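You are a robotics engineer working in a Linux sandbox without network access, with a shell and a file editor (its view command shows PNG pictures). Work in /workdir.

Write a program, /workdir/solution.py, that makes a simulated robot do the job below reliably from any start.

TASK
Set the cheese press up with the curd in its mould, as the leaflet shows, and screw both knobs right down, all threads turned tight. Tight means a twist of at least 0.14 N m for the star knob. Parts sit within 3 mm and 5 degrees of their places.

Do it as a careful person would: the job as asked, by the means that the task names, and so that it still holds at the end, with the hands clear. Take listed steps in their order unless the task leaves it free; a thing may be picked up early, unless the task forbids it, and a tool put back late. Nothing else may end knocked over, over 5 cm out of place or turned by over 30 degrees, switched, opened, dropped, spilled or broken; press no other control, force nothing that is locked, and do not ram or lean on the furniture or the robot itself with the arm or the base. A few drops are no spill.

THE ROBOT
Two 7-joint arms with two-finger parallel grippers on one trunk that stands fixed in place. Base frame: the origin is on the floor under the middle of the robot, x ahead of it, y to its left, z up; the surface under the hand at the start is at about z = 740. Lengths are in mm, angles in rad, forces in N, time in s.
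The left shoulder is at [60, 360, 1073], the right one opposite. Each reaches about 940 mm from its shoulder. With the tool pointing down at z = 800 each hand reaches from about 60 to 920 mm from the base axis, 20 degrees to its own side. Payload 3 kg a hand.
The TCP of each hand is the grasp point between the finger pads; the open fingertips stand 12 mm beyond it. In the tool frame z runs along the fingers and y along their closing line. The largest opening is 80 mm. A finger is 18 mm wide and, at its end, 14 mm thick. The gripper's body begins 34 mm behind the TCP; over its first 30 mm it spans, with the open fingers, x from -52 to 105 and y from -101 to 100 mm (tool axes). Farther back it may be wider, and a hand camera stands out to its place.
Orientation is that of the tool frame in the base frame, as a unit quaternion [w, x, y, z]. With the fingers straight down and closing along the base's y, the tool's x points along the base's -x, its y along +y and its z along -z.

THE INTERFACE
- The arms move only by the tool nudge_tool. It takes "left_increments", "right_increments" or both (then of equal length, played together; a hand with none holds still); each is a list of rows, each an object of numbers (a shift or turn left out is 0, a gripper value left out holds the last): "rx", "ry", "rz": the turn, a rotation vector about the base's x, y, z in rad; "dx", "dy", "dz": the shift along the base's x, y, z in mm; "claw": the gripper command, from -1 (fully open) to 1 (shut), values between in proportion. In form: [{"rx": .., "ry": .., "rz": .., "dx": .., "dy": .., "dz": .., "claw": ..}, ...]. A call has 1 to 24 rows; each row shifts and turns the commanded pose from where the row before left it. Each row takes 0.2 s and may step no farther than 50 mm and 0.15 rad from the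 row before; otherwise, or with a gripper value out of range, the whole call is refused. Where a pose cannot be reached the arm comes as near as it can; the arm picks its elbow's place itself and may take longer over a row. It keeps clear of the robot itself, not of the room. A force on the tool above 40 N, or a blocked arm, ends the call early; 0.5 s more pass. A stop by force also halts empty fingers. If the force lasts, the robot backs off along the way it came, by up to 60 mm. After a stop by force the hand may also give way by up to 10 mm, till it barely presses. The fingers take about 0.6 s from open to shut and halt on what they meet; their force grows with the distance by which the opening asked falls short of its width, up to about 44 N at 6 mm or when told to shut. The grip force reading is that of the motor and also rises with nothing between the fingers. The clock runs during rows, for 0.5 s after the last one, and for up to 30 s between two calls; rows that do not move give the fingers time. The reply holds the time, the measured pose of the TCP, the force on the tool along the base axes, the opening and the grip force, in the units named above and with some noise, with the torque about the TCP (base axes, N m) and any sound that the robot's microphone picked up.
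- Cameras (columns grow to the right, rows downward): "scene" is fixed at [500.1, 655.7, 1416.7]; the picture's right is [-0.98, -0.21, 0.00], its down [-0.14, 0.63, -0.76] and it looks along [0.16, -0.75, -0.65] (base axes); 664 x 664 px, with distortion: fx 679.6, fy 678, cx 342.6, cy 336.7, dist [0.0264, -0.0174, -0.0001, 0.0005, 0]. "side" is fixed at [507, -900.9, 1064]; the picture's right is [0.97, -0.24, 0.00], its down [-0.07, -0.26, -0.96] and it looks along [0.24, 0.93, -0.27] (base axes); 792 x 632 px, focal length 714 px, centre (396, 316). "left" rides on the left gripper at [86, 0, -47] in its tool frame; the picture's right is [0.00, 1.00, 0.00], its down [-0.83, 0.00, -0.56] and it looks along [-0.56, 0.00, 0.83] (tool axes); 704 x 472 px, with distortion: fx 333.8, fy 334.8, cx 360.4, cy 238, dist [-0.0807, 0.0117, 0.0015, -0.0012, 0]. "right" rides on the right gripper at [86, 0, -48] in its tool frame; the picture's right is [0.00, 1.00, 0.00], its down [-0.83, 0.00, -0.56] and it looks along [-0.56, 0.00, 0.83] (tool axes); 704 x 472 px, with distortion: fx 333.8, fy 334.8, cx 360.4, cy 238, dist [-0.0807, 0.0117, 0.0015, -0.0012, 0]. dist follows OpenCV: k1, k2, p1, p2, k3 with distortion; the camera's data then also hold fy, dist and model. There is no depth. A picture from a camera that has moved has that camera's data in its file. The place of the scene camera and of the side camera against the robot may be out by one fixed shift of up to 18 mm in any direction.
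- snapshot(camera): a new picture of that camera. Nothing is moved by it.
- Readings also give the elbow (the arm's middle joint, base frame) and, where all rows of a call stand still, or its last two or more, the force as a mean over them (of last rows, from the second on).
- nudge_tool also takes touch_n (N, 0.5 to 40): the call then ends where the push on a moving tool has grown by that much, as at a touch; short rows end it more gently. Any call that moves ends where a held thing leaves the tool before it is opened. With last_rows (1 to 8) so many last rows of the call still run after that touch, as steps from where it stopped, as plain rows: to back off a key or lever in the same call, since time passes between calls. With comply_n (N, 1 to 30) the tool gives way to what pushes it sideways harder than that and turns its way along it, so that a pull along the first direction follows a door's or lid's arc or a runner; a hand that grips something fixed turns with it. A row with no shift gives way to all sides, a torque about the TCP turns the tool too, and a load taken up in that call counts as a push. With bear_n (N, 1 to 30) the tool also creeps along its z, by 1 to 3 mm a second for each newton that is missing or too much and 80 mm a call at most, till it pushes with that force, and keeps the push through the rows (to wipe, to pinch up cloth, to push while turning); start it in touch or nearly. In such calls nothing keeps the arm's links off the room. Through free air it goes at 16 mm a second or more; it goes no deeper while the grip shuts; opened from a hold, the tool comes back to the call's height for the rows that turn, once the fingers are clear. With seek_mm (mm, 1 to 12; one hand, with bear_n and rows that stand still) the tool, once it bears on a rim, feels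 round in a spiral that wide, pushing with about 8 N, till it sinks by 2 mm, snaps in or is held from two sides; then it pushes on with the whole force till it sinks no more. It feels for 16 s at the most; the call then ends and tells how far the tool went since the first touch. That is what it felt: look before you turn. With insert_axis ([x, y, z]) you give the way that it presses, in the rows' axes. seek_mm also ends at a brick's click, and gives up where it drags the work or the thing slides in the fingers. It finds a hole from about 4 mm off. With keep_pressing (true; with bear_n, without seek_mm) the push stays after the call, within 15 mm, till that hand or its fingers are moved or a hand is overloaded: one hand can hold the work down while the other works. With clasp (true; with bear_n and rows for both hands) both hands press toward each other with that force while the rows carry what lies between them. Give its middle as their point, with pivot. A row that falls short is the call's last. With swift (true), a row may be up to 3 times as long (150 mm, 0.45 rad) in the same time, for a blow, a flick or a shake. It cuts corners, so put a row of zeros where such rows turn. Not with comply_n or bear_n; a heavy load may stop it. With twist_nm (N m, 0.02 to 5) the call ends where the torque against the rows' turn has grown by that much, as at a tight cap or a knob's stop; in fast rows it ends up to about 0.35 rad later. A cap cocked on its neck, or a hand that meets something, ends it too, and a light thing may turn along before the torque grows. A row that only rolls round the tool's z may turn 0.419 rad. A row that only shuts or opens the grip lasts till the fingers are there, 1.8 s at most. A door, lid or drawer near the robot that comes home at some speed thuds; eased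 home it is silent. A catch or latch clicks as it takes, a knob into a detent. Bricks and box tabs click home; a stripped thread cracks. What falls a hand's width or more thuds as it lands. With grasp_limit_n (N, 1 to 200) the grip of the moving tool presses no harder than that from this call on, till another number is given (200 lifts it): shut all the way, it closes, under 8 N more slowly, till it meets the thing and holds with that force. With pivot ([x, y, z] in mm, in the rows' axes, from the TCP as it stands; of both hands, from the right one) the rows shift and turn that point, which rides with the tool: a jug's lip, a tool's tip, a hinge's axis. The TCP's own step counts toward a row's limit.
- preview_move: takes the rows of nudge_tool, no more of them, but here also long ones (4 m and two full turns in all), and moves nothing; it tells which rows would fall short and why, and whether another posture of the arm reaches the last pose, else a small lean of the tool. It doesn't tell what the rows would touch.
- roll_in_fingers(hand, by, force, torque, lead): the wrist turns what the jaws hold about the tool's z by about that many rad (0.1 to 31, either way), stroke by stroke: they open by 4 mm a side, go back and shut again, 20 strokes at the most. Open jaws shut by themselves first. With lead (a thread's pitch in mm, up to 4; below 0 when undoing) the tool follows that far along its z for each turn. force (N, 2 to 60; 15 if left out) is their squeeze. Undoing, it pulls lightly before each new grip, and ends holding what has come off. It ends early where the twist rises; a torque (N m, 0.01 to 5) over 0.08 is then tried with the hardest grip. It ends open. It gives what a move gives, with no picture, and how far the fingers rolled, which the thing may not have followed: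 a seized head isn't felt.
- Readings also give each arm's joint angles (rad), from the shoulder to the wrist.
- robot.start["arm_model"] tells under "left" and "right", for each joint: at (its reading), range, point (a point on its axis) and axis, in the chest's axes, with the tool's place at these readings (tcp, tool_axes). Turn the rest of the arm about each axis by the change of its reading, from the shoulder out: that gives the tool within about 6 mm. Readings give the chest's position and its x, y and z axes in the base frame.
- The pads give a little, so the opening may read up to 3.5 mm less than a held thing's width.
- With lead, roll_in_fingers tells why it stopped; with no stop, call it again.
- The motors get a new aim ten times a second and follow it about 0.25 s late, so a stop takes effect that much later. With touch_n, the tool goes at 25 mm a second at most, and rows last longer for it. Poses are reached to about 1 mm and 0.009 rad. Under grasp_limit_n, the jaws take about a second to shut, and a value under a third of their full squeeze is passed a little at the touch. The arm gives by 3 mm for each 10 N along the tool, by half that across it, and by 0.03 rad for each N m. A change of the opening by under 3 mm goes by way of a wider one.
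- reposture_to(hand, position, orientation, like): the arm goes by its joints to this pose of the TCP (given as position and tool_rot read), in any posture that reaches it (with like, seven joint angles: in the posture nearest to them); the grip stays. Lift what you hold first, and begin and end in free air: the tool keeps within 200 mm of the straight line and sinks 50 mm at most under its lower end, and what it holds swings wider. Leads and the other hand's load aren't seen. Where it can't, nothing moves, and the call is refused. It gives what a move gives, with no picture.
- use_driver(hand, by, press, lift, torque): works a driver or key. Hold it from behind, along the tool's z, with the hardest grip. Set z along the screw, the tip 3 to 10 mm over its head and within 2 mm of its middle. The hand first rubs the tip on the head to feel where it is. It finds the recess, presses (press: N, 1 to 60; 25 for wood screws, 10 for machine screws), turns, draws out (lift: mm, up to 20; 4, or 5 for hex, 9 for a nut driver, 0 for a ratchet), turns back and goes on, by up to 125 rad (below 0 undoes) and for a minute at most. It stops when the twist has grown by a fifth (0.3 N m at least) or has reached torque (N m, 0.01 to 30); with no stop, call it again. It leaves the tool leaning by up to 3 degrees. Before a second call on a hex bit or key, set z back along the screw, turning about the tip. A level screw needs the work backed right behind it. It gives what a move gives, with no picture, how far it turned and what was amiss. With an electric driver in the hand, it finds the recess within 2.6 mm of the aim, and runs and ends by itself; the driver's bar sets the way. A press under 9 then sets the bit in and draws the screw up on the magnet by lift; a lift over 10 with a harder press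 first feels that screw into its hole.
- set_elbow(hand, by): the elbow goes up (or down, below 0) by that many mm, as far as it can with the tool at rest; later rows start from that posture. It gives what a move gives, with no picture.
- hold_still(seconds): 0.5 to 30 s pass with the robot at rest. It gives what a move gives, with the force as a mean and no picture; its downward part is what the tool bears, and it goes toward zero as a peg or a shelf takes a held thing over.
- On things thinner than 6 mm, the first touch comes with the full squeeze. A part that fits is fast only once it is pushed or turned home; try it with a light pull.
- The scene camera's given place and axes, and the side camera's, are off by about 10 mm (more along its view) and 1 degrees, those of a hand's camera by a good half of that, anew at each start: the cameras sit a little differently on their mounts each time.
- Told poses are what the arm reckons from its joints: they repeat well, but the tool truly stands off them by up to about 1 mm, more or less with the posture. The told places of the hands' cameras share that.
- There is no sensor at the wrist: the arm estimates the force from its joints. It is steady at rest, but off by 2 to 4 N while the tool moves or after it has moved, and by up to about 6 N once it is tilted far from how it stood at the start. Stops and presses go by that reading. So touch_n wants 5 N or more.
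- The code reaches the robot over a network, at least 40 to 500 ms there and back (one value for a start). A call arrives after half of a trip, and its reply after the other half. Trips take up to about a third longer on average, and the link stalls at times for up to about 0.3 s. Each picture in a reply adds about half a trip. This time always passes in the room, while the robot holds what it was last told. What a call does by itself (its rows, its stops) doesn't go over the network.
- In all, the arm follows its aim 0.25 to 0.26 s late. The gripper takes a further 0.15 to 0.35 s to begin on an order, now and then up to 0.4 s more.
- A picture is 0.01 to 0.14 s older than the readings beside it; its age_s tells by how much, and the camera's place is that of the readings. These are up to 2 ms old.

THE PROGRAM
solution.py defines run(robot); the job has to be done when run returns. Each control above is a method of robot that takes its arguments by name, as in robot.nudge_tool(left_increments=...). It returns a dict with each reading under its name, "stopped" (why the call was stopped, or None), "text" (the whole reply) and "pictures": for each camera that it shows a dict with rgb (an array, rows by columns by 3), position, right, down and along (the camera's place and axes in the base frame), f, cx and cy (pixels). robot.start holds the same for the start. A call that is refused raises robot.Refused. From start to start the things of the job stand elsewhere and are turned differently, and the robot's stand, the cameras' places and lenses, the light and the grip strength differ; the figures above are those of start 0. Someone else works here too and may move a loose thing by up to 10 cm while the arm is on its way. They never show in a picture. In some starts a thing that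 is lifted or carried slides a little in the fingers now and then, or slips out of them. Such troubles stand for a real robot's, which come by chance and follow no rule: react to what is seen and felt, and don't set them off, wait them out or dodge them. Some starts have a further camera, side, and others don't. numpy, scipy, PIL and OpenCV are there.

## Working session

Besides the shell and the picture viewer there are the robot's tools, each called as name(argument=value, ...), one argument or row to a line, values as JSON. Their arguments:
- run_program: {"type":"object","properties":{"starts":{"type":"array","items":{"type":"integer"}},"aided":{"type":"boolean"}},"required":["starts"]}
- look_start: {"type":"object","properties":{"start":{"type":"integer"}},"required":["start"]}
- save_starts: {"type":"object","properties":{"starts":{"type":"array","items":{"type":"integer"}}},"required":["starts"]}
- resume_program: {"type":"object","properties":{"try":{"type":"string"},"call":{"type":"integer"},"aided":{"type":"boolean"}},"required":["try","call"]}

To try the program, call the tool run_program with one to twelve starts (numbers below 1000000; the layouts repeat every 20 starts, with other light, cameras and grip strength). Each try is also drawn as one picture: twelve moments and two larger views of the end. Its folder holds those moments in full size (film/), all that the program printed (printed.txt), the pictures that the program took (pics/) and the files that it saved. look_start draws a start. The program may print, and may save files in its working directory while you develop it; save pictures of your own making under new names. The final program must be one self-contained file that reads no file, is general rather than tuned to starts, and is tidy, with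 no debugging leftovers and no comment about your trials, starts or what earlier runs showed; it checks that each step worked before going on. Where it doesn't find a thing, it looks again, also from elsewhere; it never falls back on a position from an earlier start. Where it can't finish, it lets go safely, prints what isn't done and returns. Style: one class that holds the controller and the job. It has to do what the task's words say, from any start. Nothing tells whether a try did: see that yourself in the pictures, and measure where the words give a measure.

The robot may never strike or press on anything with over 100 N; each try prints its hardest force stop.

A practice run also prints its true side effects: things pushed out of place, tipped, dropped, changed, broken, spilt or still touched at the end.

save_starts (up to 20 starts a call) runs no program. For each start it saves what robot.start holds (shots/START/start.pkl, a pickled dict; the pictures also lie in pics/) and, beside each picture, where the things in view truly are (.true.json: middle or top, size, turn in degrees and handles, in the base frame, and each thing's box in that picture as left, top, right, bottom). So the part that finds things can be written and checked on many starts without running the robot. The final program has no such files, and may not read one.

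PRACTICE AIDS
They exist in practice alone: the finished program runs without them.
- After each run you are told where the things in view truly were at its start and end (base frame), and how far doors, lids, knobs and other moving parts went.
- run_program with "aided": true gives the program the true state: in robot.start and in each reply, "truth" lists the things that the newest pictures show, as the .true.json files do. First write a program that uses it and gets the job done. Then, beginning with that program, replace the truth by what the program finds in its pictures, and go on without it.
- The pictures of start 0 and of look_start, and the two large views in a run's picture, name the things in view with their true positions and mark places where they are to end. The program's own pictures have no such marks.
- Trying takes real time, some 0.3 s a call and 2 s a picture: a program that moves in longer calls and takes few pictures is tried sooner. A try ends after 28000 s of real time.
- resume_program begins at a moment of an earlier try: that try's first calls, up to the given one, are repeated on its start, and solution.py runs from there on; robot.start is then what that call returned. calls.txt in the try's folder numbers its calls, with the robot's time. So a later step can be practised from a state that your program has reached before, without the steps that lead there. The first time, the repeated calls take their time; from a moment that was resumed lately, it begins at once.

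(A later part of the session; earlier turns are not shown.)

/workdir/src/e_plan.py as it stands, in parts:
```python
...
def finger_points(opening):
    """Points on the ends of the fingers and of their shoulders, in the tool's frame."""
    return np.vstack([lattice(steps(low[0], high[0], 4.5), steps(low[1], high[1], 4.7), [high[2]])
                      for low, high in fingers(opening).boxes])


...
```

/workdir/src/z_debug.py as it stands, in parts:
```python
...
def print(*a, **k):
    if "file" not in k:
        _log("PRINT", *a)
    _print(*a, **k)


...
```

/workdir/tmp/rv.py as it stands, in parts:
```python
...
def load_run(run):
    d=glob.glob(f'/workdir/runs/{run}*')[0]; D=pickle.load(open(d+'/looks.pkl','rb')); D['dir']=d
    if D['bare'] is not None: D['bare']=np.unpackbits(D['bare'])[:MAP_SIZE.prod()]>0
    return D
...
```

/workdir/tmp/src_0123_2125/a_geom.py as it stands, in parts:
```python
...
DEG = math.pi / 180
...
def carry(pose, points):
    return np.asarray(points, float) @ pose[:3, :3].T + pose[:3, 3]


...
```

```bash
cd /workdir; for s in 61 62 64 66 68 71 72 74 76 77 78 79; do echo "--- $s"; awk '/== \(.curd/{f=1} /== \(.follower/{f=0} f' runs/014_start$s/log.txt | grep -E "shut w|  !|plan_move|PRINT|fit_held" | cut -c1-210 | sed 's/the commanded pose is now the measured one//' | head -9; done
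```

```text
--- 61
[104]     plan_move curd left cost 3.2 lean -6 open 74 spot None
[115]   ! nudge_tool stopped in row 1 (left hand): the held thing left the tool;  [] [571.2, 250.9, 787.7] F [-0.6, 0.6, 1.3] w 51.1
[115]     shut w 51.1 g 2.4
[116]   ! nudge_tool stopped in row 4 (left hand): the held thing left the tool;  [] [571.2, 251.3, 812.1] F [1.0, 1.3, 0.8] w 38.5
[116] PRINT Setback: the left arm was stopped: stopped in row 4 (left hand): the held thing left the tool; 
[118] PRINT Setback: the curd is not where it was
[135]     plan_move curd left cost 3.2 lean -6 open 74 spot None
[146]     shut w 49.7 g 5.2
[147]   ! nudge_tool stopped in row 4 (left hand): the held thing left the tool;  [] [569.6, 250.3, 813.2] F [0.6, 0.0, 0.4] w 38.0
--- 62
[106]     plan_move curd left cost 2.1 lean 6 open 74 spot None
[117]     shut w 49.0 g 4.1
[118]   ! nudge_tool stopped in row 4 (left hand): the held thing left the tool;  [] [682.2, 342.1, 820.1] F [-1.6, 1.6, 0.7] w 38.8
[118] PRINT Setback: the left arm was stopped: stopped in row 4 (left hand): the held thing left the tool; 
[120] PRINT Setback: the curd is not where it was
[137]     plan_move curd left cost 2.1 lean 6 open 74 spot None
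[148]     shut w 47.9 g 3.5
[151]     fit_held curd 0.65 [-0.05  0.02  0.51][-0.1  0.  -0. ]
[157]     fit_held curd 0.67 [-1.88 -0.24  3.87][ 0.4 -2.6  0.1]
--- 64
[126]     plan_move curd left cost 1.8 lean -0 open 74 spot None
[137]     shut w 48.4 g 4.4
[140]     fit_held curd 0.61 [-0.16  0.01  0.69][-0.3  0.  -0. ]
[145]     fit_held curd 0.67 [ 0.   -0.02  0.03][0. 0. 0.]
[148]     fit_held curd 0.68 [ 0.   -0.02 -0.02][0. 0. 0.]
--- 66
[133]     plan_move curd left cost 5.8 lean -0 open 74 spot [570.  60. 740.] h0.0 t0.0
[145] PRINT Setback: the curd is not where it was
[181]     plan_move curd left cost 5.8 lean -0 open 74 spot [590. -80. 740.] h0.0 t0.0
[194]     shut w 49.7 g 3.0
[197]     fit_held curd 0.60 [-0.45 -0.27  2.87][ 0.3  0.1 -0. ]
[203]     fit_held curd 0.69 [-0.01  0.04 -0.11][-0.1 -0.1 -0. ]
[206]     plan_move curd right cost 1.8 lean -0 open 74 spot None
[222]     shut w 50.8 g 5.8
[225]     fit_held curd 0.71 [-0.57  0.36  4.92][-0.3  0.2  0. ]
--- 68
[227]     plan_move curd left cost 1.8 lean -0 open 74 spot None
[239]     shut w 49.2 g 5.5
[242]     fit_held curd 0.70 [-0.3  -0.17  2.72][ 0.2  0.2 -0. ]
[248]     fit_held curd 0.77 [0.03 0.01 0.01][-0.  0.  0.]
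[251]     fit_held curd 0.75 [-0.02  0.02 -0.  ][-0. -0. -0.]
--- 71
[275]     plan_move curd left cost 6.2 lean -0 open 74 spot [570. -60. 740.] h0.0 t0.0
[289]     shut w 47.3 g 3.5
[292]     fit_held curd 0.71 [-0.1  -0.04  0.89][-0.1  0.1 -0. ]
[298]     fit_held curd 0.78 [-0.01 -0.01 -0.04][ 0.  -0.1  0. ]
[301]     plan_move curd right cost 2.2 lean -6 open 74 spot None
[316]     shut w 51.2 g 6.3
[319]     fit_held curd 0.69 [ 0.11 -0.22  2.53][ 0.3 -0.  -0. ]
[324]     fit_held curd 0.69 [-0.04 -0.02  0.09][-0.  0.  0.]
[327]     fit_held curd 0.72 [ 0.06  0.01 -0.04][-0.  0.  0.]
--- 72
[126]     plan_move curd left cost 3.4 lean -6 open 74 spot None
[137]     shut w 51.1 g 2.0
[140]     fit_held curd 0.60 [-0.23 -0.1   0.38][-0.   0.2  0. ]
[145]     fit_held curd 0.67 [-0.02  0.01  0.04][-0.1  0.   0. ]
[148]     fit_held curd 0.68 [ 0.05 -0.   -0.01][ 0. -0. -0.]
--- 74
[102]     plan_move curd left cost 1.8 lean -0 open 74 spot None
[113]     shut w 49.4 g 4.4
[114]   ! nudge_tool stopped in row 4 (left hand): the held thing left the tool;  [] [649.0, 522.7, 821.0] F [0.0, 0.2, 0.9] w 39.1
[114] PRINT Setback: the left arm was stopped: stopped in row 4 (left hand): the held thing left the tool; 
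[116] PRINT Setback: the curd is not where it was
[133]     plan_move curd left cost 1.8 lean -0 open 74 spot None
[144]     shut w 48.7 g 6.2
[147]     fit_held curd 0.67 [-0.1   0.06  0.29][-0.   0.1 -0. ]
[153]     fit_held curd 0.79 [ 0.   -0.01  0.02][-0.  0. -0.]
--- 76
[130]     plan_move curd left cost 8.2 lean -12 open 74 spot None
[144]     shut w 51.6 g 1.5
[147]     fit_held curd 0.62 [-0.37  0.16  1.25][ 0.  -0.1 -0. ]
[153]     fit_held curd 0.67 [-0.03 -0.01  0.05][ 0.  0. -0.]
[156]     fit_held curd 0.66 [ 0.13 -0.01 -0.05][ 0.   0.1 -0. ]
--- 77
[159]     plan_move curd left cost 4.7 lean -6 open 74 spot None
[173]     shut w 49.3 g 4.3
[174]   ! nudge_tool stopped in row 4 (left hand): the held thing left the tool;  [] [576.2, 270.2, 813.0] F [0.1, 0.6, 0.3] w 39.6
[174] PRINT Setback: the left arm was stopped: stopped in row 4 (left hand): the held thing left the tool; 
[176] PRINT Setback: the curd is not where it was
[193]     plan_move curd left cost 4.7 lean -6 open 74 spot None
[204]     shut w 49.7 g 3.9
[205]   ! nudge_tool stopped in row 4 (left hand): the held thing left the tool;  [] [575.8, 269.8, 807.3] F [-0.4, -0.1, 0.2] w 47.2
[205] PRINT Setback: the left arm was stopped: stopped in row 4 (left hand): the held thing left the tool; 
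--- 78
[126]     plan_move curd left cost 2.1 lean 6 open 74 spot None
[137]     shut w 50.5 g 1.6
[140]     fit_held curd 0.69 [-6.17  0.17  7.3 ][-0.3 -4.5 -0. ]
[145]     fit_held curd 0.75 [-1.19 -0.   -0.18][-0.  -1.6  0. ]
[148]     fit_held curd 0.77 [-0.72  0.01 -0.1 ][-0. -1.  0.]
--- 79
[102]     plan_move curd left cost 2.3 lean 6 open 74 spot None
[113]     shut w 50.1 g 7.8
[114]   ! nudge_tool stopped in row 4 (left hand): the held thing left the tool;  [] [677.0, 375.7, 820.9] F [0.5, 0.6, -1.4] w 35.3
[114] PRINT Setback: the left arm was stopped: stopped in row 4 (left hand): the held thing left the tool; 
[116] PRINT Setback: the curd is not where it was
[133]     plan_move curd left cost 2.3 lean 6 open 74 spot None
[144]     shut w 47.9 g 3.2
[147]     fit_held curd 0.66 [-0.88 -0.03  0.81][0.  0.1 0. ]
[153]     fit_held curd 0.65 [ 0.11  0.1  -0.03][-0.   0.1 -0. ]
```

```bash
cd /workdir; f() { sed 's/the commanded pose is now the measured one//' | cut -c1-200; }; awk '/== \(.curd/{f=1} /== \(.follower/{f=0} f' runs/014_start61/log.txt | f | head -60; echo; awk '/== \(.tray/{f=1} /== \(.mould/{f=0} f' runs/014_start68/log.txt | grep -vE "fit_standing|reposture" | f | head -60
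```

```text
[104] == ('curd', 0) held=False t=174.2 cpu=40
[104]     plan_move curd left cost 3.2 lean -6 open 74 spot None
[110]     sure curd [571.3 251.  740.4] h0.0 t0.1 0.72 0.36 True
[110]     fit_standing curd n1 0.72 [0. 0. 0.][-0. -0. -0.]
[113]     sure curd [571.2 251.1 740.3] h0.0 t0.1 0.67 0.43 True
[113]     fit_standing curd n1 0.63 [-0.  0. -0.][-0. -0. -0.]
[115]   ! nudge_tool stopped in row 1 (left hand): the held thing left the tool;  [] [571.2, 250.9, 787.7] F [-0.6, 0.6, 1.3] w 51.1
[115]     shut w 51.1 g 2.4
[116]   ! nudge_tool stopped in row 4 (left hand): the held thing left the tool;  [] [571.2, 251.3, 812.1] F [1.0, 1.3, 0.8] w 38.5
[116] PRINT Setback: the left arm was stopped: stopped in row 4 (left hand): the held thing left the tool; 
[116] == ('curd', 0) held=True t=194.1 cpu=41
[117]     let go [ 207.2 -241.7   23.8] h178.8 t0.2 F [1.3, 1.3, 1.1]
[118] PRINT Setback: the curd is not where it was
[118] == ('curd', 0) held=False t=196.3 cpu=41
[118]   search curd
[135]     sure curd [569.8 249.8 739.8] h-0.0 t0.1 0.60 0.57 True
[135] == ('curd', 0) held=False t=214.5 cpu=42
[135]     plan_move curd left cost 3.2 lean -6 open 74 spot None
[141]     sure curd [569.4 250.5 740.3] h-0.0 t0.1 0.72 0.47 True
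[141]     fit_standing curd n1 0.72 [-0. -0.  0.][ 0. -0.  0.]
[144]     sure curd [569.5 250.5 740.2] h-0.0 t0.1 0.67 0.40 True
[144]     fit_standing curd n1 0.63 [ 0. -0. -0.][0. 0. 0.]
[146]     shut w 49.7 g 5.2
[147]   ! nudge_tool stopped in row 4 (left hand): the held thing left the tool;  [] [569.6, 250.3, 813.2] F [0.6, 0.0, 0.4] w 38.0
[147] PRINT Setback: the left arm was stopped: stopped in row 4 (left hand): the held thing left the tool; 
[147] == ('curd', 0) held=True t=234.9 cpu=42
[148]     let go [ 208.3 -240.8   24.6] h178.5 t0.6 F [0.5, 0.0, 0.3]
[149] PRINT Setback: the curd is not where it was
[149] == ('curd', 0) held=False t=237.2 cpu=42
[149]   search curd
[166]     sure curd [568.  251.1 740.1] h0.0 t0.0 0.59 0.58 True
[166] == ('curd', 0) held=False t=256.9 cpu=43
[166]     plan_move curd left cost 3.2 lean -6 open 74 spot None
[172]     sure curd [567.7 251.2 740.3] h-0.0 t0.1 0.68 0.31 True
[172]     fit_standing curd n1 0.68 [ 0. -0.  0.][-0.  0. -0.]
[175]     sure curd [567.7 251.2 740.1] h-0.0 t0.1 0.69 0.31 True
[175]     fit_standing curd n1 0.70 [-0.  0. -0.][-0. -0.  0.]
[177]     shut w 50.9 g 2.2
[180]     fit_held curd 0.70 [-0.06  0.02  0.71][-0.1  0.3  0. ]
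[180] == ('curd', 0) held=True t=277.8 cpu=45
[181]   insert
[185]     fit_held curd 0.71 [0.02 0.01 0.08][-0.   0.1  0. ]
[185]     fit_standing base n1 0.73 [-0.19 -0.18  0.26][-0.1  0.  -0. ]
[185]     fit_standing mould n1 0.67 [ 0.06 -0.05  0.11][ 0.   0.1 -0. ]
[188]     fit_held curd 0.70 [ 0.05 -0.02 -0.  ][ 0.  0. -0.]
[188]     fit_standing base n2 0.70 [ 0.21 -0.01 -0.14][-0.1 -0.1  0. ]
[188]     fit_standing mould n2 0.69 [-0.16  0.09  0.03][-0.  0. -0.]
[191]     let go [ 1.1 -0.6 57.2] h-140.2 t0.3 F [0.4, -0.7, 0.1]
[192]   check_seated
[195]     fit_standing base n1 0.71 [-0.26  0.2  -0.09][-0. -0. -0.]
[195]     fit_standing curd n1 0.72 [ 0.13 -0.31 -0.15][-0.3 -0.4 -0. ]

[0] == ('tray', 0) held=False t=0.0 cpu=0
[37]     sure base [718.8   4.5 740.6] h-87.5 t0.1 0.67 0.74 True
[37]     base [718.3   4.6 740.4] h92.2 t0.1 0.67 0.74
[37]     square board [749.5 294.4 738.8] h0.0 t0.2 0.75 0.48
[37]     peg board [ 749.5 -265.3  738.6] h-90.0 t0.1 0.75 0.57
[37]     leaflet [905.3  25.7 740.6] h-2.0 t57.4 0.72 0.64
[37]     tray [589.5 232.4 746. ] h-110.1 t4.3 0.72 0.62
[37]     mould [719.5 177.5 747.4] h0.0 t0.2 0.71 0.73
[37]     curd [674.4 376.4 747.9] h0.0 t0.1 0.66 0.58
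[37]     follower [816.5 205.5 748.1] h-0.0 t0.1 0.75 0.65
[37]     pusher [602.8 389.  739.8] h0.0 t0.0 0.82 0.31
[37]     oak bar [ 888.7 -316.   746.7] h-50.5 t5.0 0.69 0.58
[37]     spring [864.5 -92.1 739. ] h-0.0 t0.2 0.74 0.40
[37]     spring [ 551.4 -279.8  739.2] h0.0 t0.3 0.69 0.39
[37]     red bar [ 773.  -262.2  746.9] h87.6 t0.4 0.82 0.51
[37]     collar [ 650.6 -252.2  747.6] h-0.0 t0.1 0.75 0.28
[37]     collar [ 693.6 -418.8  739.3] h0.0 t0.1 0.72 0.26
[37]     knob [ 571.9 -204.2  739.6] h-34.3 t0.1 0.77 0.33
[37]     knob [ 625.7 -319.1  747.4] h-19.3 t0.1 0.73 0.35
[37]     left [-0.71 -0.59 -0.08][-0.2  0.1  0.3]
[37]     right [-4.52  5.66  4.46][-0.3 -0.1 -0. ]
[37] == ('tray', 0) held=False t=48.1 cpu=24
[37]     plan_move tray left cost 5.3 lean -0 open 17 spot None
[45]     sure tray [589.4 233.4 745.6] h-110.1 t4.3 0.86 0.71 True
[48]     sure tray [589.5 233.2 745.7] h-110.1 t4.3 0.84 0.70 True
[50]     shut w 2.1 g 32.8
[51]   ! nudge_tool stopped in row 4 (left hand): the held thing left the tool;  [] [634.9, 216.2, 796.3] F [0.9, -1.2, 0.6] w 0.0
[51] PRINT Setback: the left arm was stopped: stopped in row 4 (left hand): the held thing left the tool; 
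[51] == ('tray', 0) held=True t=93.7 cpu=25
[52]     let go [233.6 119.7  24.4] h157.7 t4.4 F [0.7, -1.5, 0.4]
[53] PRINT Setback: the tray is not where it was
[53] == ('tray', 0) held=False t=95.9 cpu=25
[53]   search tray
[70]     sure tray [592.7 233.8 746. ] h-110.3 t4.5 0.80 0.60 True
[70] == ('tray', 0) held=False t=117.6 cpu=28
[70]     plan_move tray left cost 5.3 lean -0 open 17 spot None
[76]     sure tray [592.4 234.7 745.8] h-110.3 t4.3 0.86 0.72 True
[79]     sure tray [592.5 234.9 745.7] h-110.2 t4.4 0.84 0.71 True
[81]     shut w 2.1 g 33.1
[82]   ! nudge_tool stopped in row 4 (left hand): the held thing left the tool;  [] [638.5, 217.0, 795.8] F [0.1, -0.4, 1.4] w 0.0
[82] PRINT Setback: the left arm was stopped: stopped in row 4 (left hand): the held thing left the tool; 
[82] == ('tray', 0) held=True t=139.1 cpu=29
[83]     let go [234.9 115.7  23. ] h157.5 t4.3 F [-0.1, -0.5, 1.4]
[84] PRINT Setback: the tray is not where it was
[84] == ('tray', 0) held=False t=141.7 cpu=29
[84]   search tray
[101]     sure tray [588.7 236.8 745.8] h-110.8 t4.3 0.81 0.65 True
[101] == ('tray', 0) held=False t=163.4 cpu=32
[101]     plan_move tray left cost 5.5 lean -0 open 17 spot None
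[107]     sure tray [588.6 237.6 745.4] h-110.7 t4.2 0.86 0.71 True
[110]     sure tray [588.6 237.7 745.4] h-110.8 t4.2 0.85 0.70 True
[112]     shut w 2.1 g 33.0
[113]   ! nudge_tool stopped in row 4 (left hand): the held thing left the tool;  [] [633.9, 219.9, 797.6] F [-1.3, -1.0, 1.5] w 0.0
[113] PRINT Setback: the left arm was stopped: stopped in row 4 (left hand): the held thing left the tool; 
[113] == ('tray', 0) held=True t=182.8 cpu=33
[114]     let go [237.7 120.   24.8] h157.0 t4.7 F [-0.9, -0.6, 1.3]
[115] PRINT Setback: the tray is not where it was
[115] == ('tray', 0) held=False t=185.1 cpu=33
[115]   search tray
[132]     sure tray [591.8 236.7 745.8] h-110.8 t4.7 0.79 0.62 True
```

```bash
cd /workdir; f() { sed 's/the commanded pose is now the measured one//' | cut -c1-200; }; awk '/== \(.tray/{f=1} /== \(.mould/{f=0} f' runs/014_start68/log.txt | grep -vE "fit_standing|reposture" | f | tail -n +66 | head -34; echo; awk '/== \(.tray/{f=1} /== \(.mould/{f=0} f' runs/014_start71/log.txt | grep -vE "fit_standing|reposture" | f | tail -n +23 | head -60; echo; for s in 61 62 64 66 68 71 72 74 76 77 78 79; do echo -n "$s: "; awk '/== \(.tray/{f=1} /== \(.mould/{f=0} f' runs/014_start$s/log.txt | grep -E "shut w|fit_held" | head -3 | cut -d']' -f2- | tr '\n' ' '; echo; done
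```

```text
[144]   ! nudge_tool stopped in row 4 (left hand): the held thing left the tool;  [] [637.7, 219.8, 797.9] F [-1.5, 0.0, 0.3] w 0.0
[144] PRINT Setback: the left arm was stopped: stopped in row 4 (left hand): the held thing left the tool; 
[144] == ('tray', 0) held=True t=225.6 cpu=37
[145]     let go [237.2 117.   27.2] h157.1 t3.9 F [-0.9, -0.1, -0.1]
[146] PRINT Setback: the tray is not where it was
[146] == ('tray', 0) held=False t=227.9 cpu=37
[146]   search tray
[163]     sure tray [596.2 237.  746.4] h-110.8 t4.7 0.80 0.59 True
[163] == ('tray', 0) held=False t=248.4 cpu=40
[163]     plan_move tray left cost 5.0 lean -0 open 17 spot None
[169]     sure tray [595.7 237.9 746. ] h-110.8 t4.6 0.85 0.72 True
[172]     sure tray [595.8 237.9 746.1] h-110.8 t4.6 0.84 0.70 True
[174]     shut w 2.3 g 33.3
[177]     fit_held tray 0.77 [-0.52 -2.03  4.31][ 4.7 -0.1  0.2]
[177] == ('tray', 0) held=True t=271.1 cpu=42
[178]   insert
[184]     fit_held tray 0.77 [-0.45 -0.22  0.38][ 0.4 -0.1  0.1]
[187]     fit_held tray 0.79 [ 0.04 -0.01 -0.  ][-0.   0.  -0.1]
[190]     fit_held tray 0.82 [-0.   -0.01 -0.02][-0. -0. -0.]
[192]     let go [ 0.8 -0.1 24.3] h0.3 t0.4 F [-0.7, 0.4, 0.2]
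[193]   check_seated

[37]     plan_move tray left cost 8.7 lean 20 open 17 spot [590. -20. 740.] h90.0 t0.0
[46]     sure tray [894.4 282.4 746.2] h73.7 t5.1 0.87 0.70 True
[49]     sure tray [894.5 282.6 746.3] h73.7 t5.1 0.82 0.69 True
[51]     shut w 4.2 g 25.9
[54]     fit_held tray 0.72 [ 1.11 -0.57 -0.29][ 0.2 -0.3 -0.9]
[54] == ('tray', 0) held=True t=98.8 cpu=38
[55]   put_aside
[57]   ! nudge_tool stopped in row 2 (left hand): the held thing left the tool;  [] [871.8, 322.4, 858.5] F [-0.2, 2.9, -0.8] w 0.0
[57] PRINT Setback: the left arm was stopped: stopped in row 2 (left hand): the held thing left the tool; 
[57] == ('tray', 0) held=True t=103.4 cpu=38
[58]     let go [ 343.4 -151.4   99.8] h-22.8 t5.0 F [0.9, 0.9, 0.8]
[59] PRINT Setback: the tray is not where it was
[59] == ('tray', 0) held=False t=105.9 cpu=38
[59]   search tray
[77]     sure tray [882.  330.8 746.2] h73.1 t7.3 0.78 0.58 True
[77] == ('tray', 0) held=False t=130.8 cpu=41
[77]     plan_move tray left cost 7.5 lean 20 open 17 spot [610. -40. 740.] h90.0 t0.0
[84]     sure tray [881.4 330.2 746.9] h73.1 t7.4 0.86 0.72 True
[87]     sure tray [881.4 330.2 746.8] h73.0 t7.5 0.84 0.70 True
[89]     shut w 3.9 g 26.3
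[92]     fit_held tray 0.74 [ 1.73 -0.48  0.36][ 0.1  0.5 -2. ]
[92] == ('tray', 0) held=True t=157.1 cpu=45
[93]   put_aside
[99]     fit_held tray 0.77 [-0.08 -0.05  0.1 ][ 0.1 -0.   0.1]
[100]     let go [ 64.6 167.8  -1. ] h-7.4 t0.1 F [1.9, 2.0, -0.2]
[102] == ('tray', 0) held=False t=178.6 cpu=46
[102]     plan_move tray right cost 1.6 lean -0 open 17 spot None
[113]     sure tray [611.  -38.3 740.5] h89.9 t0.1 0.84 0.68 True
[116]     sure tray [610.9 -38.2 740.6] h89.9 t0.1 0.81 0.67 True
[118]     shut w 2.6 g 25.7
[121]     fit_held tray 0.80 [ 0.24  0.63 -0.25][-0.1 -0.   0.1]
[121] == ('tray', 0) held=True t=210.3 cpu=49
[122]   insert
[124]   ! nudge_tool stopped in row 12 (right hand): the held thing left the tool;  [] [685.0, -68.7, 973.9] F [0.5, 0.1, -1.3] w 0.0
[124] PRINT Setback: the right arm was stopped: stopped in row 12 (right hand): the held thing left the tool; 
[124] == ('tray', 0) held=True t=216.8 cpu=49
[125]     let go [ 26.1  49.3 216.5] h-2.0 t0.3 F [-0.1, 0.3, 0.4]
[126] PRINT Setback: the tray is not where it was
[126] == ('tray', 0) held=False t=219.0 cpu=49
[126]   search tray
[143]     sure tray [ 972.9 -175.4  739.7] h4.1 t0.6 0.32 0.56 False
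[163]     sure tray [ 968.1 -176.1  743.3] h5.6 t0.7 0.32 0.58 False
[163] PRINT Setback: the tray is nowhere to be seen
[163] == ('tray', 0) held=False t=275.5 cpu=66
[163]   search tray
[179]     sure tray [523.6 -53.6 740.2] h115.1 t0.1 0.76 0.61 True
[179] == ('tray', 0) held=False t=302.4 cpu=70
[179]     plan_move tray right cost 2.2 lean 10 open 17 spot None
[188]     sure tray [523.6 -51.8 740.6] h114.9 t0.2 0.83 0.78 True
[191]     sure tray [523.4 -51.8 740.4] h114.9 t0.1 0.79 0.76 True
[193]     shut w 2.9 g 25.6
[196]     fit_held tray 0.79 [0.54 0.82 0.73][-1.   0.   0.8]
[196] == ('tray', 0) held=True t=331.4 cpu=73
[197]   insert
[201]     fit_held tray 0.75 [0.   0.1  0.12][-0.2  0.  -0.3]
[204]     fit_held tray 0.75 [-0.01  0.    0.03][-0.   0.   0.2]
[207]     fit_held tray 0.79 [ 0.01  0.02 -0.01][-0.1 -0.   0. ]
[209]     let go [ 0.1 -0.8 23.8] h-0.0 t0.1 F [0.8, 0.4, -2.3]
[210]   check_seated

61:      shut w 3.6 g 35.1      fit_held tray 0.64 [-1.5  -0.56  0.16][0.2 0.  2.4]      fit_held tray 0.67 [-0.09  0.02  0.24][ 0.1 -0.  -0.1] 
62:      shut w 2.7 g 29.9      fit_held tray 0.76 [-1.67 -0.99  2.15][ 1.2 -0.2  1.1]      fit_held tray 0.73 [ 0.16 -0.21  0.62][ 0.9 -0.   0.3] 
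64:      shut w 3.0 g 38.7      fit_held tray 0.71 [ 1.21 -1.05  2.  ][ 2.   0.1 -1.4]      fit_held tray 0.73 [0.6  0.01 0.78][-0.3  3.4  0.7] 
66:      shut w 4.0 g 27.9      fit_held tray 0.64 [-1.24  0.51  0.36][-0.1 -0.2 -0.9]      fit_held tray 0.71 [0.11 0.17 0.28][-0.3  0.1  0. ] 
68:      shut w 2.1 g 32.8      shut w 2.1 g 33.1      shut w 2.1 g 33.0 
71:      shut w 4.2 g 25.9      fit_held tray 0.72 [ 1.11 -0.57 -0.29][ 0.2 -0.3 -0.9]      shut w 3.9 g 26.3 
72:      shut w 3.9 g 35.8      fit_held tray 0.73 [-1.2   0.64  0.33][-0.1  0.  -1.4]      fit_held tray 0.69 [-0.07  0.11  0.19][-0.2 -0.  -0.4] 
74:      shut w 2.4 g 34.1      fit_held tray 0.71 [-0.28  0.77 -0.15][-0.2  0.1  0.6]      fit_held tray 0.71 [-0.01  0.02  0.3 ][-0.3 -0.  -0.4] 
76:      shut w 3.8 g 32.0      fit_held tray 0.72 [-0.61  0.69  0.09][-0.1 -0.  -0.3]      fit_held tray 0.77 [-0.08  0.05  0.26][-0.3 -0.1 -0. ] 
77:      shut w 2.9 g 37.0      fit_held tray 0.73 [-1.19 -0.97  1.39][ 1.5 -0.2  1.2]      fit_held tray 0.75 [ 0.16 -0.26  0.69][ 0.7 -0.  -0.3] 
78:      shut w 2.5 g 29.1      fit_held tray 0.71 [-0.39 -0.71 -0.25][ 0.1 -0.1 -0.1]      fit_held tray 0.67 [0.1  0.01 0.03][0.1 0.1 0.1] 
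79:      shut w 3.4 g 30.4      fit_held tray 0.68 [-3.39 -0.71  0.42][ 0.6 -0.4  2.1]      fit_held tray 0.71 [-0.12  0.07  0.03][-0.1 -0.  -0.2] 
```

```bash
cd /workdir; f() { sed 's/the commanded pose is now the measured one//' | cut -c1-170; }; awk '/== \(.pusher/{f=1} /== \(.oak/{f=0} f' runs/014_start79/log.txt | grep -vE "reposture" | f | head -64
```

```text
[196] == ('pusher', 0) held=False t=353.9 cpu=49
[196]     plan_move pusher left cost 0.3 lean 6 open 55.6 spot None
[202]     sure pusher [590.1  61.8 741.2] h-0.0 t0.1 0.64 0.13 True
[202]     fit_standing pusher n1 0.64 [0. 0. 0.][-0.  0. -0.]
[205]     sure pusher [590.1  61.9 741.3] h-0.0 t0.1 0.65 0.09 False
[205] PRINT Setback: the pusher is not where it was
[205] == ('pusher', 0) held=False t=367.4 cpu=49
[205]   search pusher
[222]     sure pusher [590.7  61.6 739.7] h0.0 t0.2 0.73 0.24 True
[222] == ('pusher', 0) held=False t=392.1 cpu=50
[222]     plan_move pusher left cost 0.3 lean 6 open 55.6 spot None
[229]     sure pusher [589.9  62.  741. ] h0.0 t0.1 0.63 0.09 False
[229] PRINT Setback: the pusher is not where it was
[229] == ('pusher', 0) held=False t=404.6 cpu=51
[229]   search pusher
[246]     sure pusher [590.4  61.7 740.3] h0.0 t0.1 0.71 0.46 True
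[246] == ('pusher', 0) held=False t=429.2 cpu=51
[246]     plan_move pusher left cost 0.3 lean 6 open 55.6 spot None
[253]     sure pusher [590.2  62.1 740.9] h0.0 t0.0 0.63 0.10 True
[253]     fit_standing pusher n1 0.63 [ 0. -0.  0.][ 0. -0.  0.]
[256]     sure pusher [590.1  62.1 741. ] h0.0 t0.1 0.65 0.08 False
[256] PRINT Setback: the pusher is not where it was
[256] == ('pusher', 0) held=False t=446.7 cpu=52
[256]   search pusher
[273]     sure pusher [590.6  61.6 740.3] h0.0 t0.1 0.66 0.31 True
[273] == ('pusher', 0) held=False t=470.1 cpu=53
[273]     plan_move pusher left cost 0.3 lean 6 open 55.6 spot None
[280]     sure pusher [590.1  62.  741. ] h0.0 t0.1 0.63 0.08 False
[280] PRINT Setback: the pusher is not where it was
[280] == ('pusher', 0) held=False t=483.2 cpu=53
[280]   search pusher
[297]     sure pusher [590.4  61.7 739.9] h0.0 t0.0 0.69 0.25 True
[297] == ('pusher', 0) held=False t=507.8 cpu=54
[297]     plan_move pusher left cost 0.3 lean 6 open 55.6 spot None
[304]     sure pusher [589.9  62.2 741.5] h0.0 t0.0 0.66 0.13 True
[304]     fit_standing pusher n1 0.66 [-0. -0.  0.][ 0.  0. -0.]
[307]     sure pusher [590.   62.1 741.2] h0.0 t0.0 0.67 0.09 False
[307] PRINT Setback: the pusher is not where it was
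[307] == ('pusher', 0) held=False t=524.6 cpu=55
[307]   search pusher
[324]     sure pusher [590.3  61.8 740.6] h-0.0 t0.1 0.72 0.39 True
[324] == ('pusher', 0) held=False t=549.7 cpu=56
[324]     plan_move pusher left cost 0.3 lean 6 open 55.6 spot None
[330]     sure pusher [590.   62.1 741.3] h-0.0 t0.0 0.64 0.08 False
[330] PRINT Setback: the pusher is not where it was
[330] == ('pusher', 0) held=False t=560.9 cpu=56
[330]   search pusher
[347]     sure pusher [590.5  61.7 740.8] h0.0 t0.0 0.67 0.35 True
[347] == ('pusher', 0) held=False t=584.8 cpu=57
[347]     plan_move pusher left cost 0.3 lean 6 open 55.6 spot None
[354]     sure pusher [590.2  62.2 741.3] h0.0 t0.0 0.64 0.07 False
[354] PRINT Setback: the pusher is not where it was
[354] == ('pusher', 0) held=False t=598.1 cpu=58
[354]   search pusher
[371]     sure pusher [590.5  61.7 739.8] h0.0 t0.1 0.70 0.25 True
[371] == ('pusher', 0) held=False t=622.6 cpu=58
[371]     plan_move pusher left cost 0.3 lean 6 open 55.6 spot None
[378]     sure pusher [590.   62.2 741.1] h0.0 t0.0 0.65 0.05 False
[378] PRINT Setback: the pusher is not where it was
[378] == ('pusher', 0) held=False t=635.4 cpu=59
[378]   search pusher
[395]     sure pusher [590.4  61.6 740.2] h0.0 t0.1 0.72 0.40 True
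[395] == ('pusher', 0) held=False t=659.7 cpu=60
[395]     plan_move pusher left cost 0.3 lean 6 open 55.6 spot None
```

```bash
cd /workdir; f() { sed 's/the commanded pose is now the measured one//' | cut -c1-170; }; awk '/== \(.collar., 80/{f=1} f' runs/014_start77/log.txt | grep -vE "reposture|== " | f | head -40; grep -n "collar" runs/014_start77/log.txt | head -3
```

```text
[616]   search collar
[633]     sure collar [ 625.  -193.   744.4] h-0.1 t25.9 0.76 0.32 True
[633]     plan_move collar right cost 1.0 lean -12 open 42 spot None
[639]     sure collar [ 625.4 -190.9  742.3] h-0.1 t0.1 0.44 0.20 True
[639]     fit_standing collar n1 0.44 [0. 0. 0.][ 0. -0. -0.]
[639]     plan_move collar right cost 0.5 lean 12 open 42 spot None
[645]     sure collar [ 625.5 -192.6  744.4] h0.3 t23.8 0.78 0.34 True
[645]     fit_standing collar n1 0.78 [ 0. -0.  0.][-0. -0.  0.]
[645]     plan_move collar right cost 1.2 lean -18 open 42 spot None
[652]     sure collar [ 625.4 -189.5  740.8] h0.3 t0.1 0.44 0.21 True
[652]     fit_standing collar n1 0.44 [ 0. -0. -0.][-0. -0. -0.]
[652]     plan_move collar right cost 0.2 lean 6 open 42 spot None
[659]     sure collar [ 625.1 -192.4  744.8] h0.6 t25.4 0.79 0.36 True
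[659]     fit_standing collar n1 0.79 [ 0. -0.  0.][-0. -0.  0.]
[659]     plan_move collar right cost 1.0 lean -12 open 42 spot None
[666]     sure collar [ 625.6 -190.4  741.4] h0.6 t0.0 0.44 0.24 True
[666]     fit_standing collar n1 0.44 [0. 0. 0.][-0. -0. -0.]
[666]     plan_move collar right cost 0.5 lean 12 open 42 spot None
[672]     sure collar [ 625.4 -192.7  744.1] h0.7 t24.4 0.78 0.36 True
[672]     fit_standing collar n1 0.78 [ 0.  0. -0.][-0. -0.  0.]
[672]     plan_move collar right cost 1.2 lean -18 open 42 spot None
[679]     sure collar [ 625.1 -189.7  740.7] h0.7 t0.1 0.43 0.21 True
[679]     fit_standing collar n1 0.43 [ 0. -0.  0.][-0. -0. -0.]
[679]     plan_move collar right cost 0.2 lean 6 open 42 spot None
[686]     sure collar [ 625.1 -192.7  744.6] h0.9 t25.5 0.77 0.35 True
[686]     fit_standing collar n1 0.77 [-0. -0.  0.][-0. -0.  0.]
[686]     plan_move collar right cost 1.0 lean -12 open 42 spot None
[693]     sure collar [ 625.3 -190.3  741.9] h0.9 t0.0 0.43 0.21 True
[693]     fit_standing collar n1 0.43 [-0.  0.  0.][-0. -0. -0.]
[693]     plan_move collar right cost 0.5 lean 12 open 42 spot None
[700]     sure collar [ 624.8 -192.5  744.5] h1.0 t24.1 0.80 0.34 True
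[700]     fit_standing collar n1 0.80 [0. 0. 0.][-0.  0. -0.]
[700]     plan_move collar right cost 0.9 lean -12 open 42 spot None
[707]     sure collar [ 625.4 -190.4  741.9] h1.0 t0.0 0.46 0.20 True
[707]     fit_standing collar n1 0.45 [-0.  0.  0.][-0. -0. -0.]
[707]     plan_move collar right cost 0.5 lean 12 open 42 spot None
[714]     sure collar [ 624.9 -192.4  744.7] h1.1 t24.2 0.80 0.32 True
[714]     fit_standing collar n1 0.80 [-0. -0.  0.][-0.  0. -0.]
[714]     plan_move collar right cost 0.9 lean -12 open 42 spot None
[721]     sure collar [ 625.3 -191.2  742.4] h1.1 t0.1 0.45 0.21 True
16:[37]     collar [ 625.2 -193.1  744.2] h0.1 t26.4 0.77 0.27
17:[37]     collar [ 788.  -181.6  739.5] h-0.0 t0.1 0.74 0.26
319:[546] == ('collar', -80.0) held=False t=971.0 cpu=82
```

```bash
cd /workdir; f() { sed 's/the commanded pose is now the measured one//' | cut -c1-170; }; awk '/== \(.oak/{f=1} /== \(.spring/{f=0} f' runs/014_start68/log.txt | grep -vE "reposture|== |search" | f | head -24; echo; for s in 61 66 71 74 77; do echo "-- $s"; grep -B3 -A4 "is not where it was" runs/014_start$s/log.txt | grep -E "sure|fit_st" | f | head -14; done
```

```text
[320]     plan_move oak bar right cost 12.4 lean -18 open 70 spot None
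[330]     sure oak bar [ 889.  -316.   746.7] h-50.6 t5.2 0.76 0.15 True
[330]     fit_standing oak bar n1 0.76 [ 0. -0.  0.][0. 0. 0.]
[333]     sure oak bar [ 889.3 -316.3  746.8] h-50.6 t5.4 0.69 0.10 False
[333] PRINT Setback: the oak bar is not where it was
[350]     sure oak bar [ 889.5 -316.1  745.9] h-50.5 t5.2 0.77 0.69 True
[350]     plan_move oak bar right cost 12.9 lean -18 open 70 spot None
[356]     sure oak bar [ 889.4 -316.2  746.9] h-50.6 t5.2 0.76 0.14 True
[356]     fit_standing oak bar n1 0.76 [-0.  0. -0.][-0. -0.  0.]
[359]     sure oak bar [ 889.3 -316.4  746.9] h-50.5 t5.5 0.73 0.09 False
[359] PRINT Setback: the oak bar is not where it was
[376]     sure oak bar [ 889.3 -316.   746.4] h-50.5 t4.9 0.77 0.59 True
[376]     plan_move oak bar right cost 12.5 lean -18 open 70 spot None
[382]     sure oak bar [ 889.2 -316.3  746.8] h-50.6 t5.3 0.75 0.15 True
[382]     fit_standing oak bar n1 0.75 [-0. -0.  0.][0. 0. 0.]
[385]     sure oak bar [ 889.3 -316.3  746.8] h-50.5 t5.2 0.74 0.09 False
[385] PRINT Setback: the oak bar is not where it was
[402]     sure oak bar [ 889.2 -316.   746.3] h-50.5 t5.0 0.77 0.60 True
[402]     plan_move oak bar right cost 12.6 lean -18 open 70 spot None
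[408]     sure oak bar [ 889.2 -316.3  747. ] h-50.6 t5.3 0.75 0.14 True
[408]     fit_standing oak bar n1 0.75 [-0. -0.  0.][ 0. -0.  0.]
[411]     sure oak bar [ 889.3 -316.4  746.8] h-50.6 t5.3 0.74 0.09 False
[411] PRINT Setback: the oak bar is not where it was
[428]     sure oak bar [ 889.3 -316.2  746.1] h-50.5 t5.2 0.76 0.68 True

-- 61
[116] PRINT Setback: the left arm was stopped: stopped in row 4 (left hand): the held thing left the tool; 
[135]     sure curd [569.8 249.8 739.8] h-0.0 t0.1 0.60 0.57 True
[147] PRINT Setback: the left arm was stopped: stopped in row 4 (left hand): the held thing left the tool; 
[166]     sure curd [568.  251.1 740.1] h0.0 t0.0 0.59 0.58 True
[233]     sure pusher [ 688.4 -111.7  740. ] h-0.0 t0.3 0.60 0.11 True
[233]     fit_standing pusher n1 0.60 [-0. -0.  0.][-0.  0. -0.]
[236]     sure pusher [ 688.5 -111.6  740.2] h-0.0 t0.3 0.61 0.09 False
[253]     sure pusher [ 689.3 -111.1  741.1] h0.0 t0.2 0.72 0.38 True
[260]     sure pusher [ 688.5 -111.2  740.7] h0.0 t0.1 0.60 0.11 True
[260]     fit_standing pusher n1 0.60 [0. 0. 0.][-0.  0. -0.]
[263]     sure pusher [ 688.5 -111.7  740.5] h-0.0 t0.5 0.62 0.10 False
[280]     sure pusher [ 689.3 -109.9  741.7] h0.0 t0.1 0.68 0.36 True
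[287]     sure pusher [ 688.6 -111.5  740.7] h-0.0 t0.1 0.62 0.10 False
[304]     sure pusher [ 688.8 -111.3  740.7] h-0.0 t0.1 0.66 0.26 True
-- 66
[142]     sure curd [681.9 297.  748.3] h-0.0 t0.1 0.61 0.43 True
[142]     fit_standing curd n1 0.60 [0. 0. 0.][ 0. -0. -0.]
[145]     sure curd [681.9 297.  748.4] h-0.0 t0.0 0.34 0.41 False
[162]     sure curd [712.5 222.9 747.6] h0.0 t0.1 0.52 0.60 True
[181]     sure curd [712.4 223.2 748.1] h0.0 t0.2 0.48 0.59 True
-- 71
[57] PRINT Setback: the left arm was stopped: stopped in row 2 (left hand): the held thing left the tool; 
[77]     fit_standing tray n4 0.78 [-0.    0.    0.01][0.  0.  0.3]
[77]     sure tray [882.  330.8 746.2] h73.1 t7.3 0.78 0.58 True
[124] PRINT Setback: the right arm was stopped: stopped in row 12 (right hand): the held thing left the tool; 
[143]     fit_standing tray n4 0.28 [-0.09 -0.42  0.09][-0.1 -0.   0.5]
[143]     fit_standing tray n4 0.27 [-0.17 -0.22  0.19][0.3 0.1 0. ]
[493] PRINT Setback: the right arm was stopped: stopped in row 3 (right hand): the held thing left the tool; 
[513]     sure spring [ 859.  -227.   739.5] h-0.0 t0.2 0.75 0.41 True
[837]     sure knob [ 645.1 -375.9  747.7] h-10.8 t0.0 0.22 0.23 False
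[854]     sure knob [ 637.8 -385.6  747.3] h-1.7 t0.1 0.71 0.37 True
-- 74
[114] PRINT Setback: the left arm was stopped: stopped in row 4 (left hand): the held thing left the tool; 
[133]     sure curd [647.1 524.8 747.4] h0.0 t0.0 0.75 0.81 True
[468]     sure collar [ 665.1 -274.5  739.9] h0.0 t0.0 0.71 0.27 True
[468]     fit_standing collar n1 0.71 [ 0. -0.  0.][ 0. -0.  0.]
[480] PRINT Setback: the right arm was stopped: stopped in row 14 (right hand): the held thing left the tool; 
[500]     sure collar [764.8 108.8 740.1] h-0.0 t0.1 0.73 0.23 True
-- 77
[174] PRINT Setback: the left arm was stopped: stopped in row 4 (left hand): the held thing left the tool; 
[193]     sure curd [576.  269.4 739.3] h-0.0 t0.1 0.73 0.59 True
[205] PRINT Setback: the left arm was stopped: stopped in row 4 (left hand): the held thing left the tool; 
[225]     sure curd [574.2 267.7 739.3] h0.0 t0.0 0.68 0.55 True
[258]     sure curd [578.2 270.4 739.5] h-0.0 t0.1 0.71 0.56 True
[586]     sure collar [ 625.2 -191.3  741.6] h-0.3 t0.2 0.39 0.15 False
[593]     sure collar [ 787.8 -181.7  739.8] h-0.0 t0.0 0.74 0.30 True
[593]     fit_standing collar n1 0.74 [ 0. -0. -0.][-0.  0.  0.]
[735]     sure collar [ 625.6 -189.9  740.9] h1.0 t0.1 0.42 0.18 False
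[752]     sure collar [ 625.1 -193.1  744.7] h-0.1 t25.7 0.78 0.28 True
[771]     sure collar [ 625.2 -189.6  741.1] h0.3 t0.1 0.41 0.22 False
[788]     sure collar [ 624.8 -192.9  744.1] h-0.1 t24.4 0.76 0.28 True
[809]     sure collar [ 625.3 -189.4  740.8] h-0.0 t0.1 0.41 0.20 False
```

```bash
cd /workdir; export OMP_NUM_THREADS=1; python3 tmp/rv.py 014_start79 202r 205r 205 229r
```

```text
(no output)
```

View /workdir/tmp/m1.png

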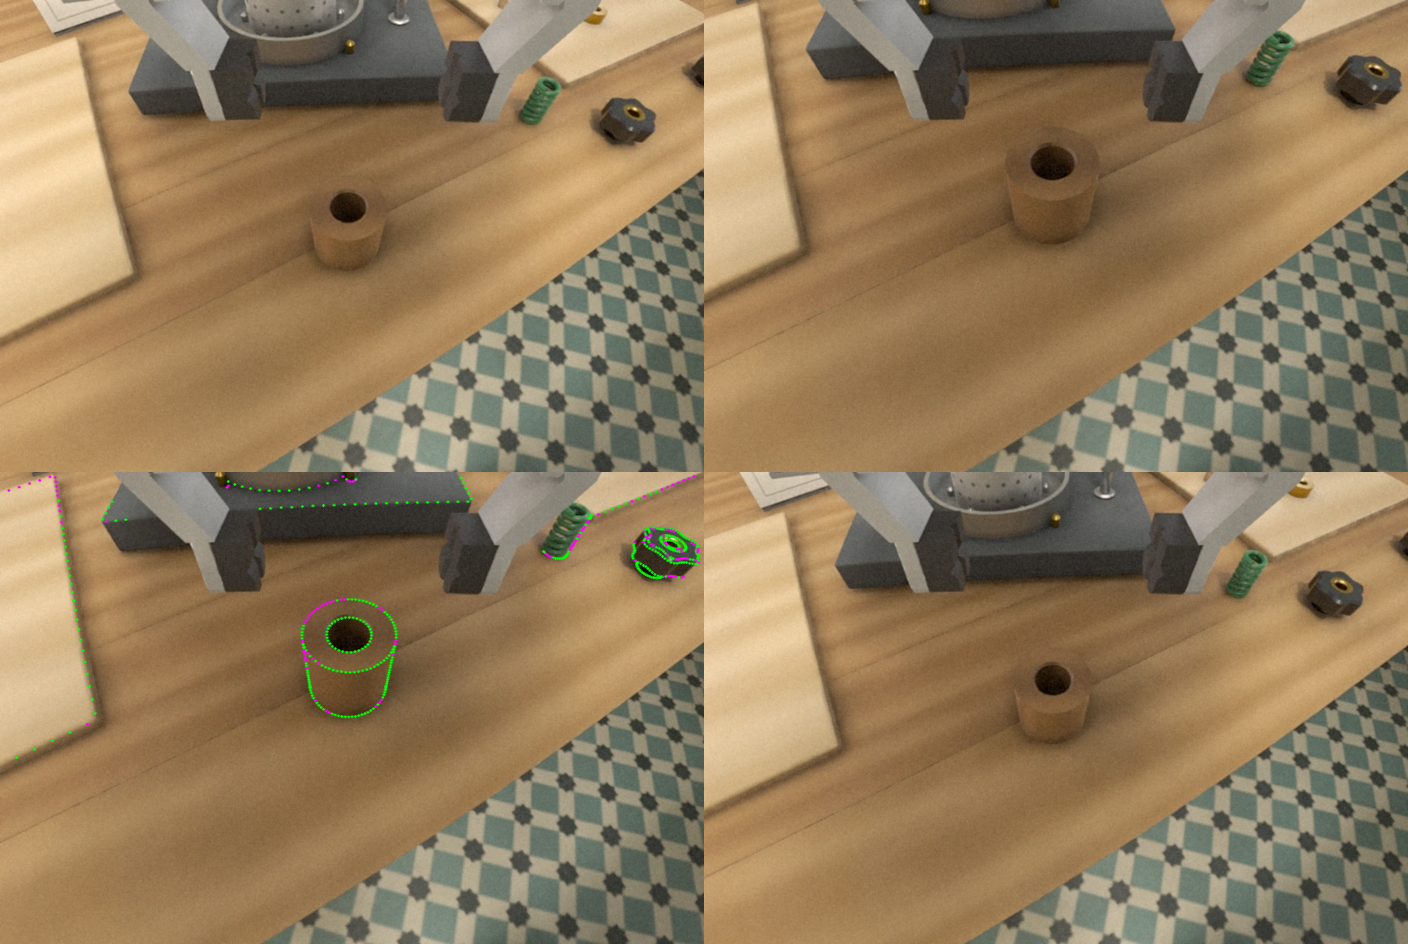

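```bash
cd /workdir; export OMP_NUM_THREADS=1; cat > tmp/d6.py <<'EOF'
from rv import *
for s in (61,62,64,66,68,71,72,74,76,77,78,79):
    D=load_run(f'014_start{s}'); last=None; out=[]
    for L in D['looks']:
        S=Record(**L['state'])
        if S.held and S.held.part.kind=='tray' and 'view' not in L and S.held.tries==0:
            # part pose still the one before the lift
            tool=inverse(S.held.grip); tips=carry(tool,finger_points(3)); 
            out.append(f"tips{tips[:,2].min():.1f} lean{math.asin(tool[2,0])/DEG:.0f} roll{math.asin(tool[2,1])/DEG:.1f} site{math.atan2(tool[1,3],tool[0,3])/DEG:.0f}")
    print(s,out)
EOF
python3 tmp/d6.py; grep -h "held thing left" runs/0{09,10,11,12,13}*/log.txt | grep '  !' | cut -c1-220 | sed 's/the commanded pose is now the measured one//'
```

```text
61 ['tips10.2 lean-10 roll-0.2 site-60']
62 ['tips11.1 lean-10 roll1.0 site110']
64 ['tips4.7 lean20 roll1.4 site-31', 'tips4.1 lean10 roll-0.4 site91']
66 ['tips10.5 lean0 roll-0.1 site-120']
68 ['tips15.5 lean0 roll-0.0 site90', 'tips16.7 lean-0 roll-0.0 site90', 'tips16.2 lean0 roll-0.0 site90', 'tips15.1 lean-0 roll-0.0 site91', 'tips13.8 lean0 roll4.7 site90']
71 ['tips4.1 lean20 roll-0.1 site40', 'tips4.3 lean20 roll-0.6 site40', 'tips4.2 lean0 roll-0.1 site90', 'tips4.5 lean10 roll-0.9 site91']
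72 ['tips10.4 lean0 roll-0.1 site-60', 'tips10.0 lean10 roll1.1 site90']
74 ['tips10.2 lean0 roll-0.2 site71']
76 ['tips10.4 lean0 roll-0.1 site-120']
77 ['tips10.2 lean-10 roll1.3 site-50', 'tips10.1 lean-10 roll-0.1 site-60']
78 ['tips3.6 lean0 roll0.1 site29', 'tips10.5 lean-9 roll-0.1 site-60']
79 ['tips10.5 lean-20 roll-0.2 site139']
[83]   ! nudge_tool stopped in row 1 (left hand): the held thing left the tool;  [] [807.2, 262.9, 854.8] F [-1.3, -0.8, 1.6] w 0.0
[651]   ! nudge_tool stopped in row 13 (right hand): the held thing left the tool;  [] [734.0, -51.3, 949.0] F [5.6, 5.5, -2.1] w 0.0
[114]   ! nudge_tool stopped in row 4 (left hand): the held thing left the tool;  [] [674.7, 427.3, 819.5] F [0.3, 0.4, -1.1] w 46.0
[116]   ! nudge_tool stopped in row 9 (right hand): the held thing left the tool;  [] [767.6, -159.3, 953.4] F [4.1, 0.6, -0.2] w 0.0
[107]   ! nudge_tool stopped in row 7 (right hand): the held thing left the tool;  [] [718.7, -125.3, 948.8] F [5.6, 1.2, -2.1] w 7.8
[111]   ! nudge_tool stopped in row 5 (right hand): the held thing left the tool;  [] [721.1, -138.7, 951.6] F [5.4, -0.1, -1.4] w 0.0
```

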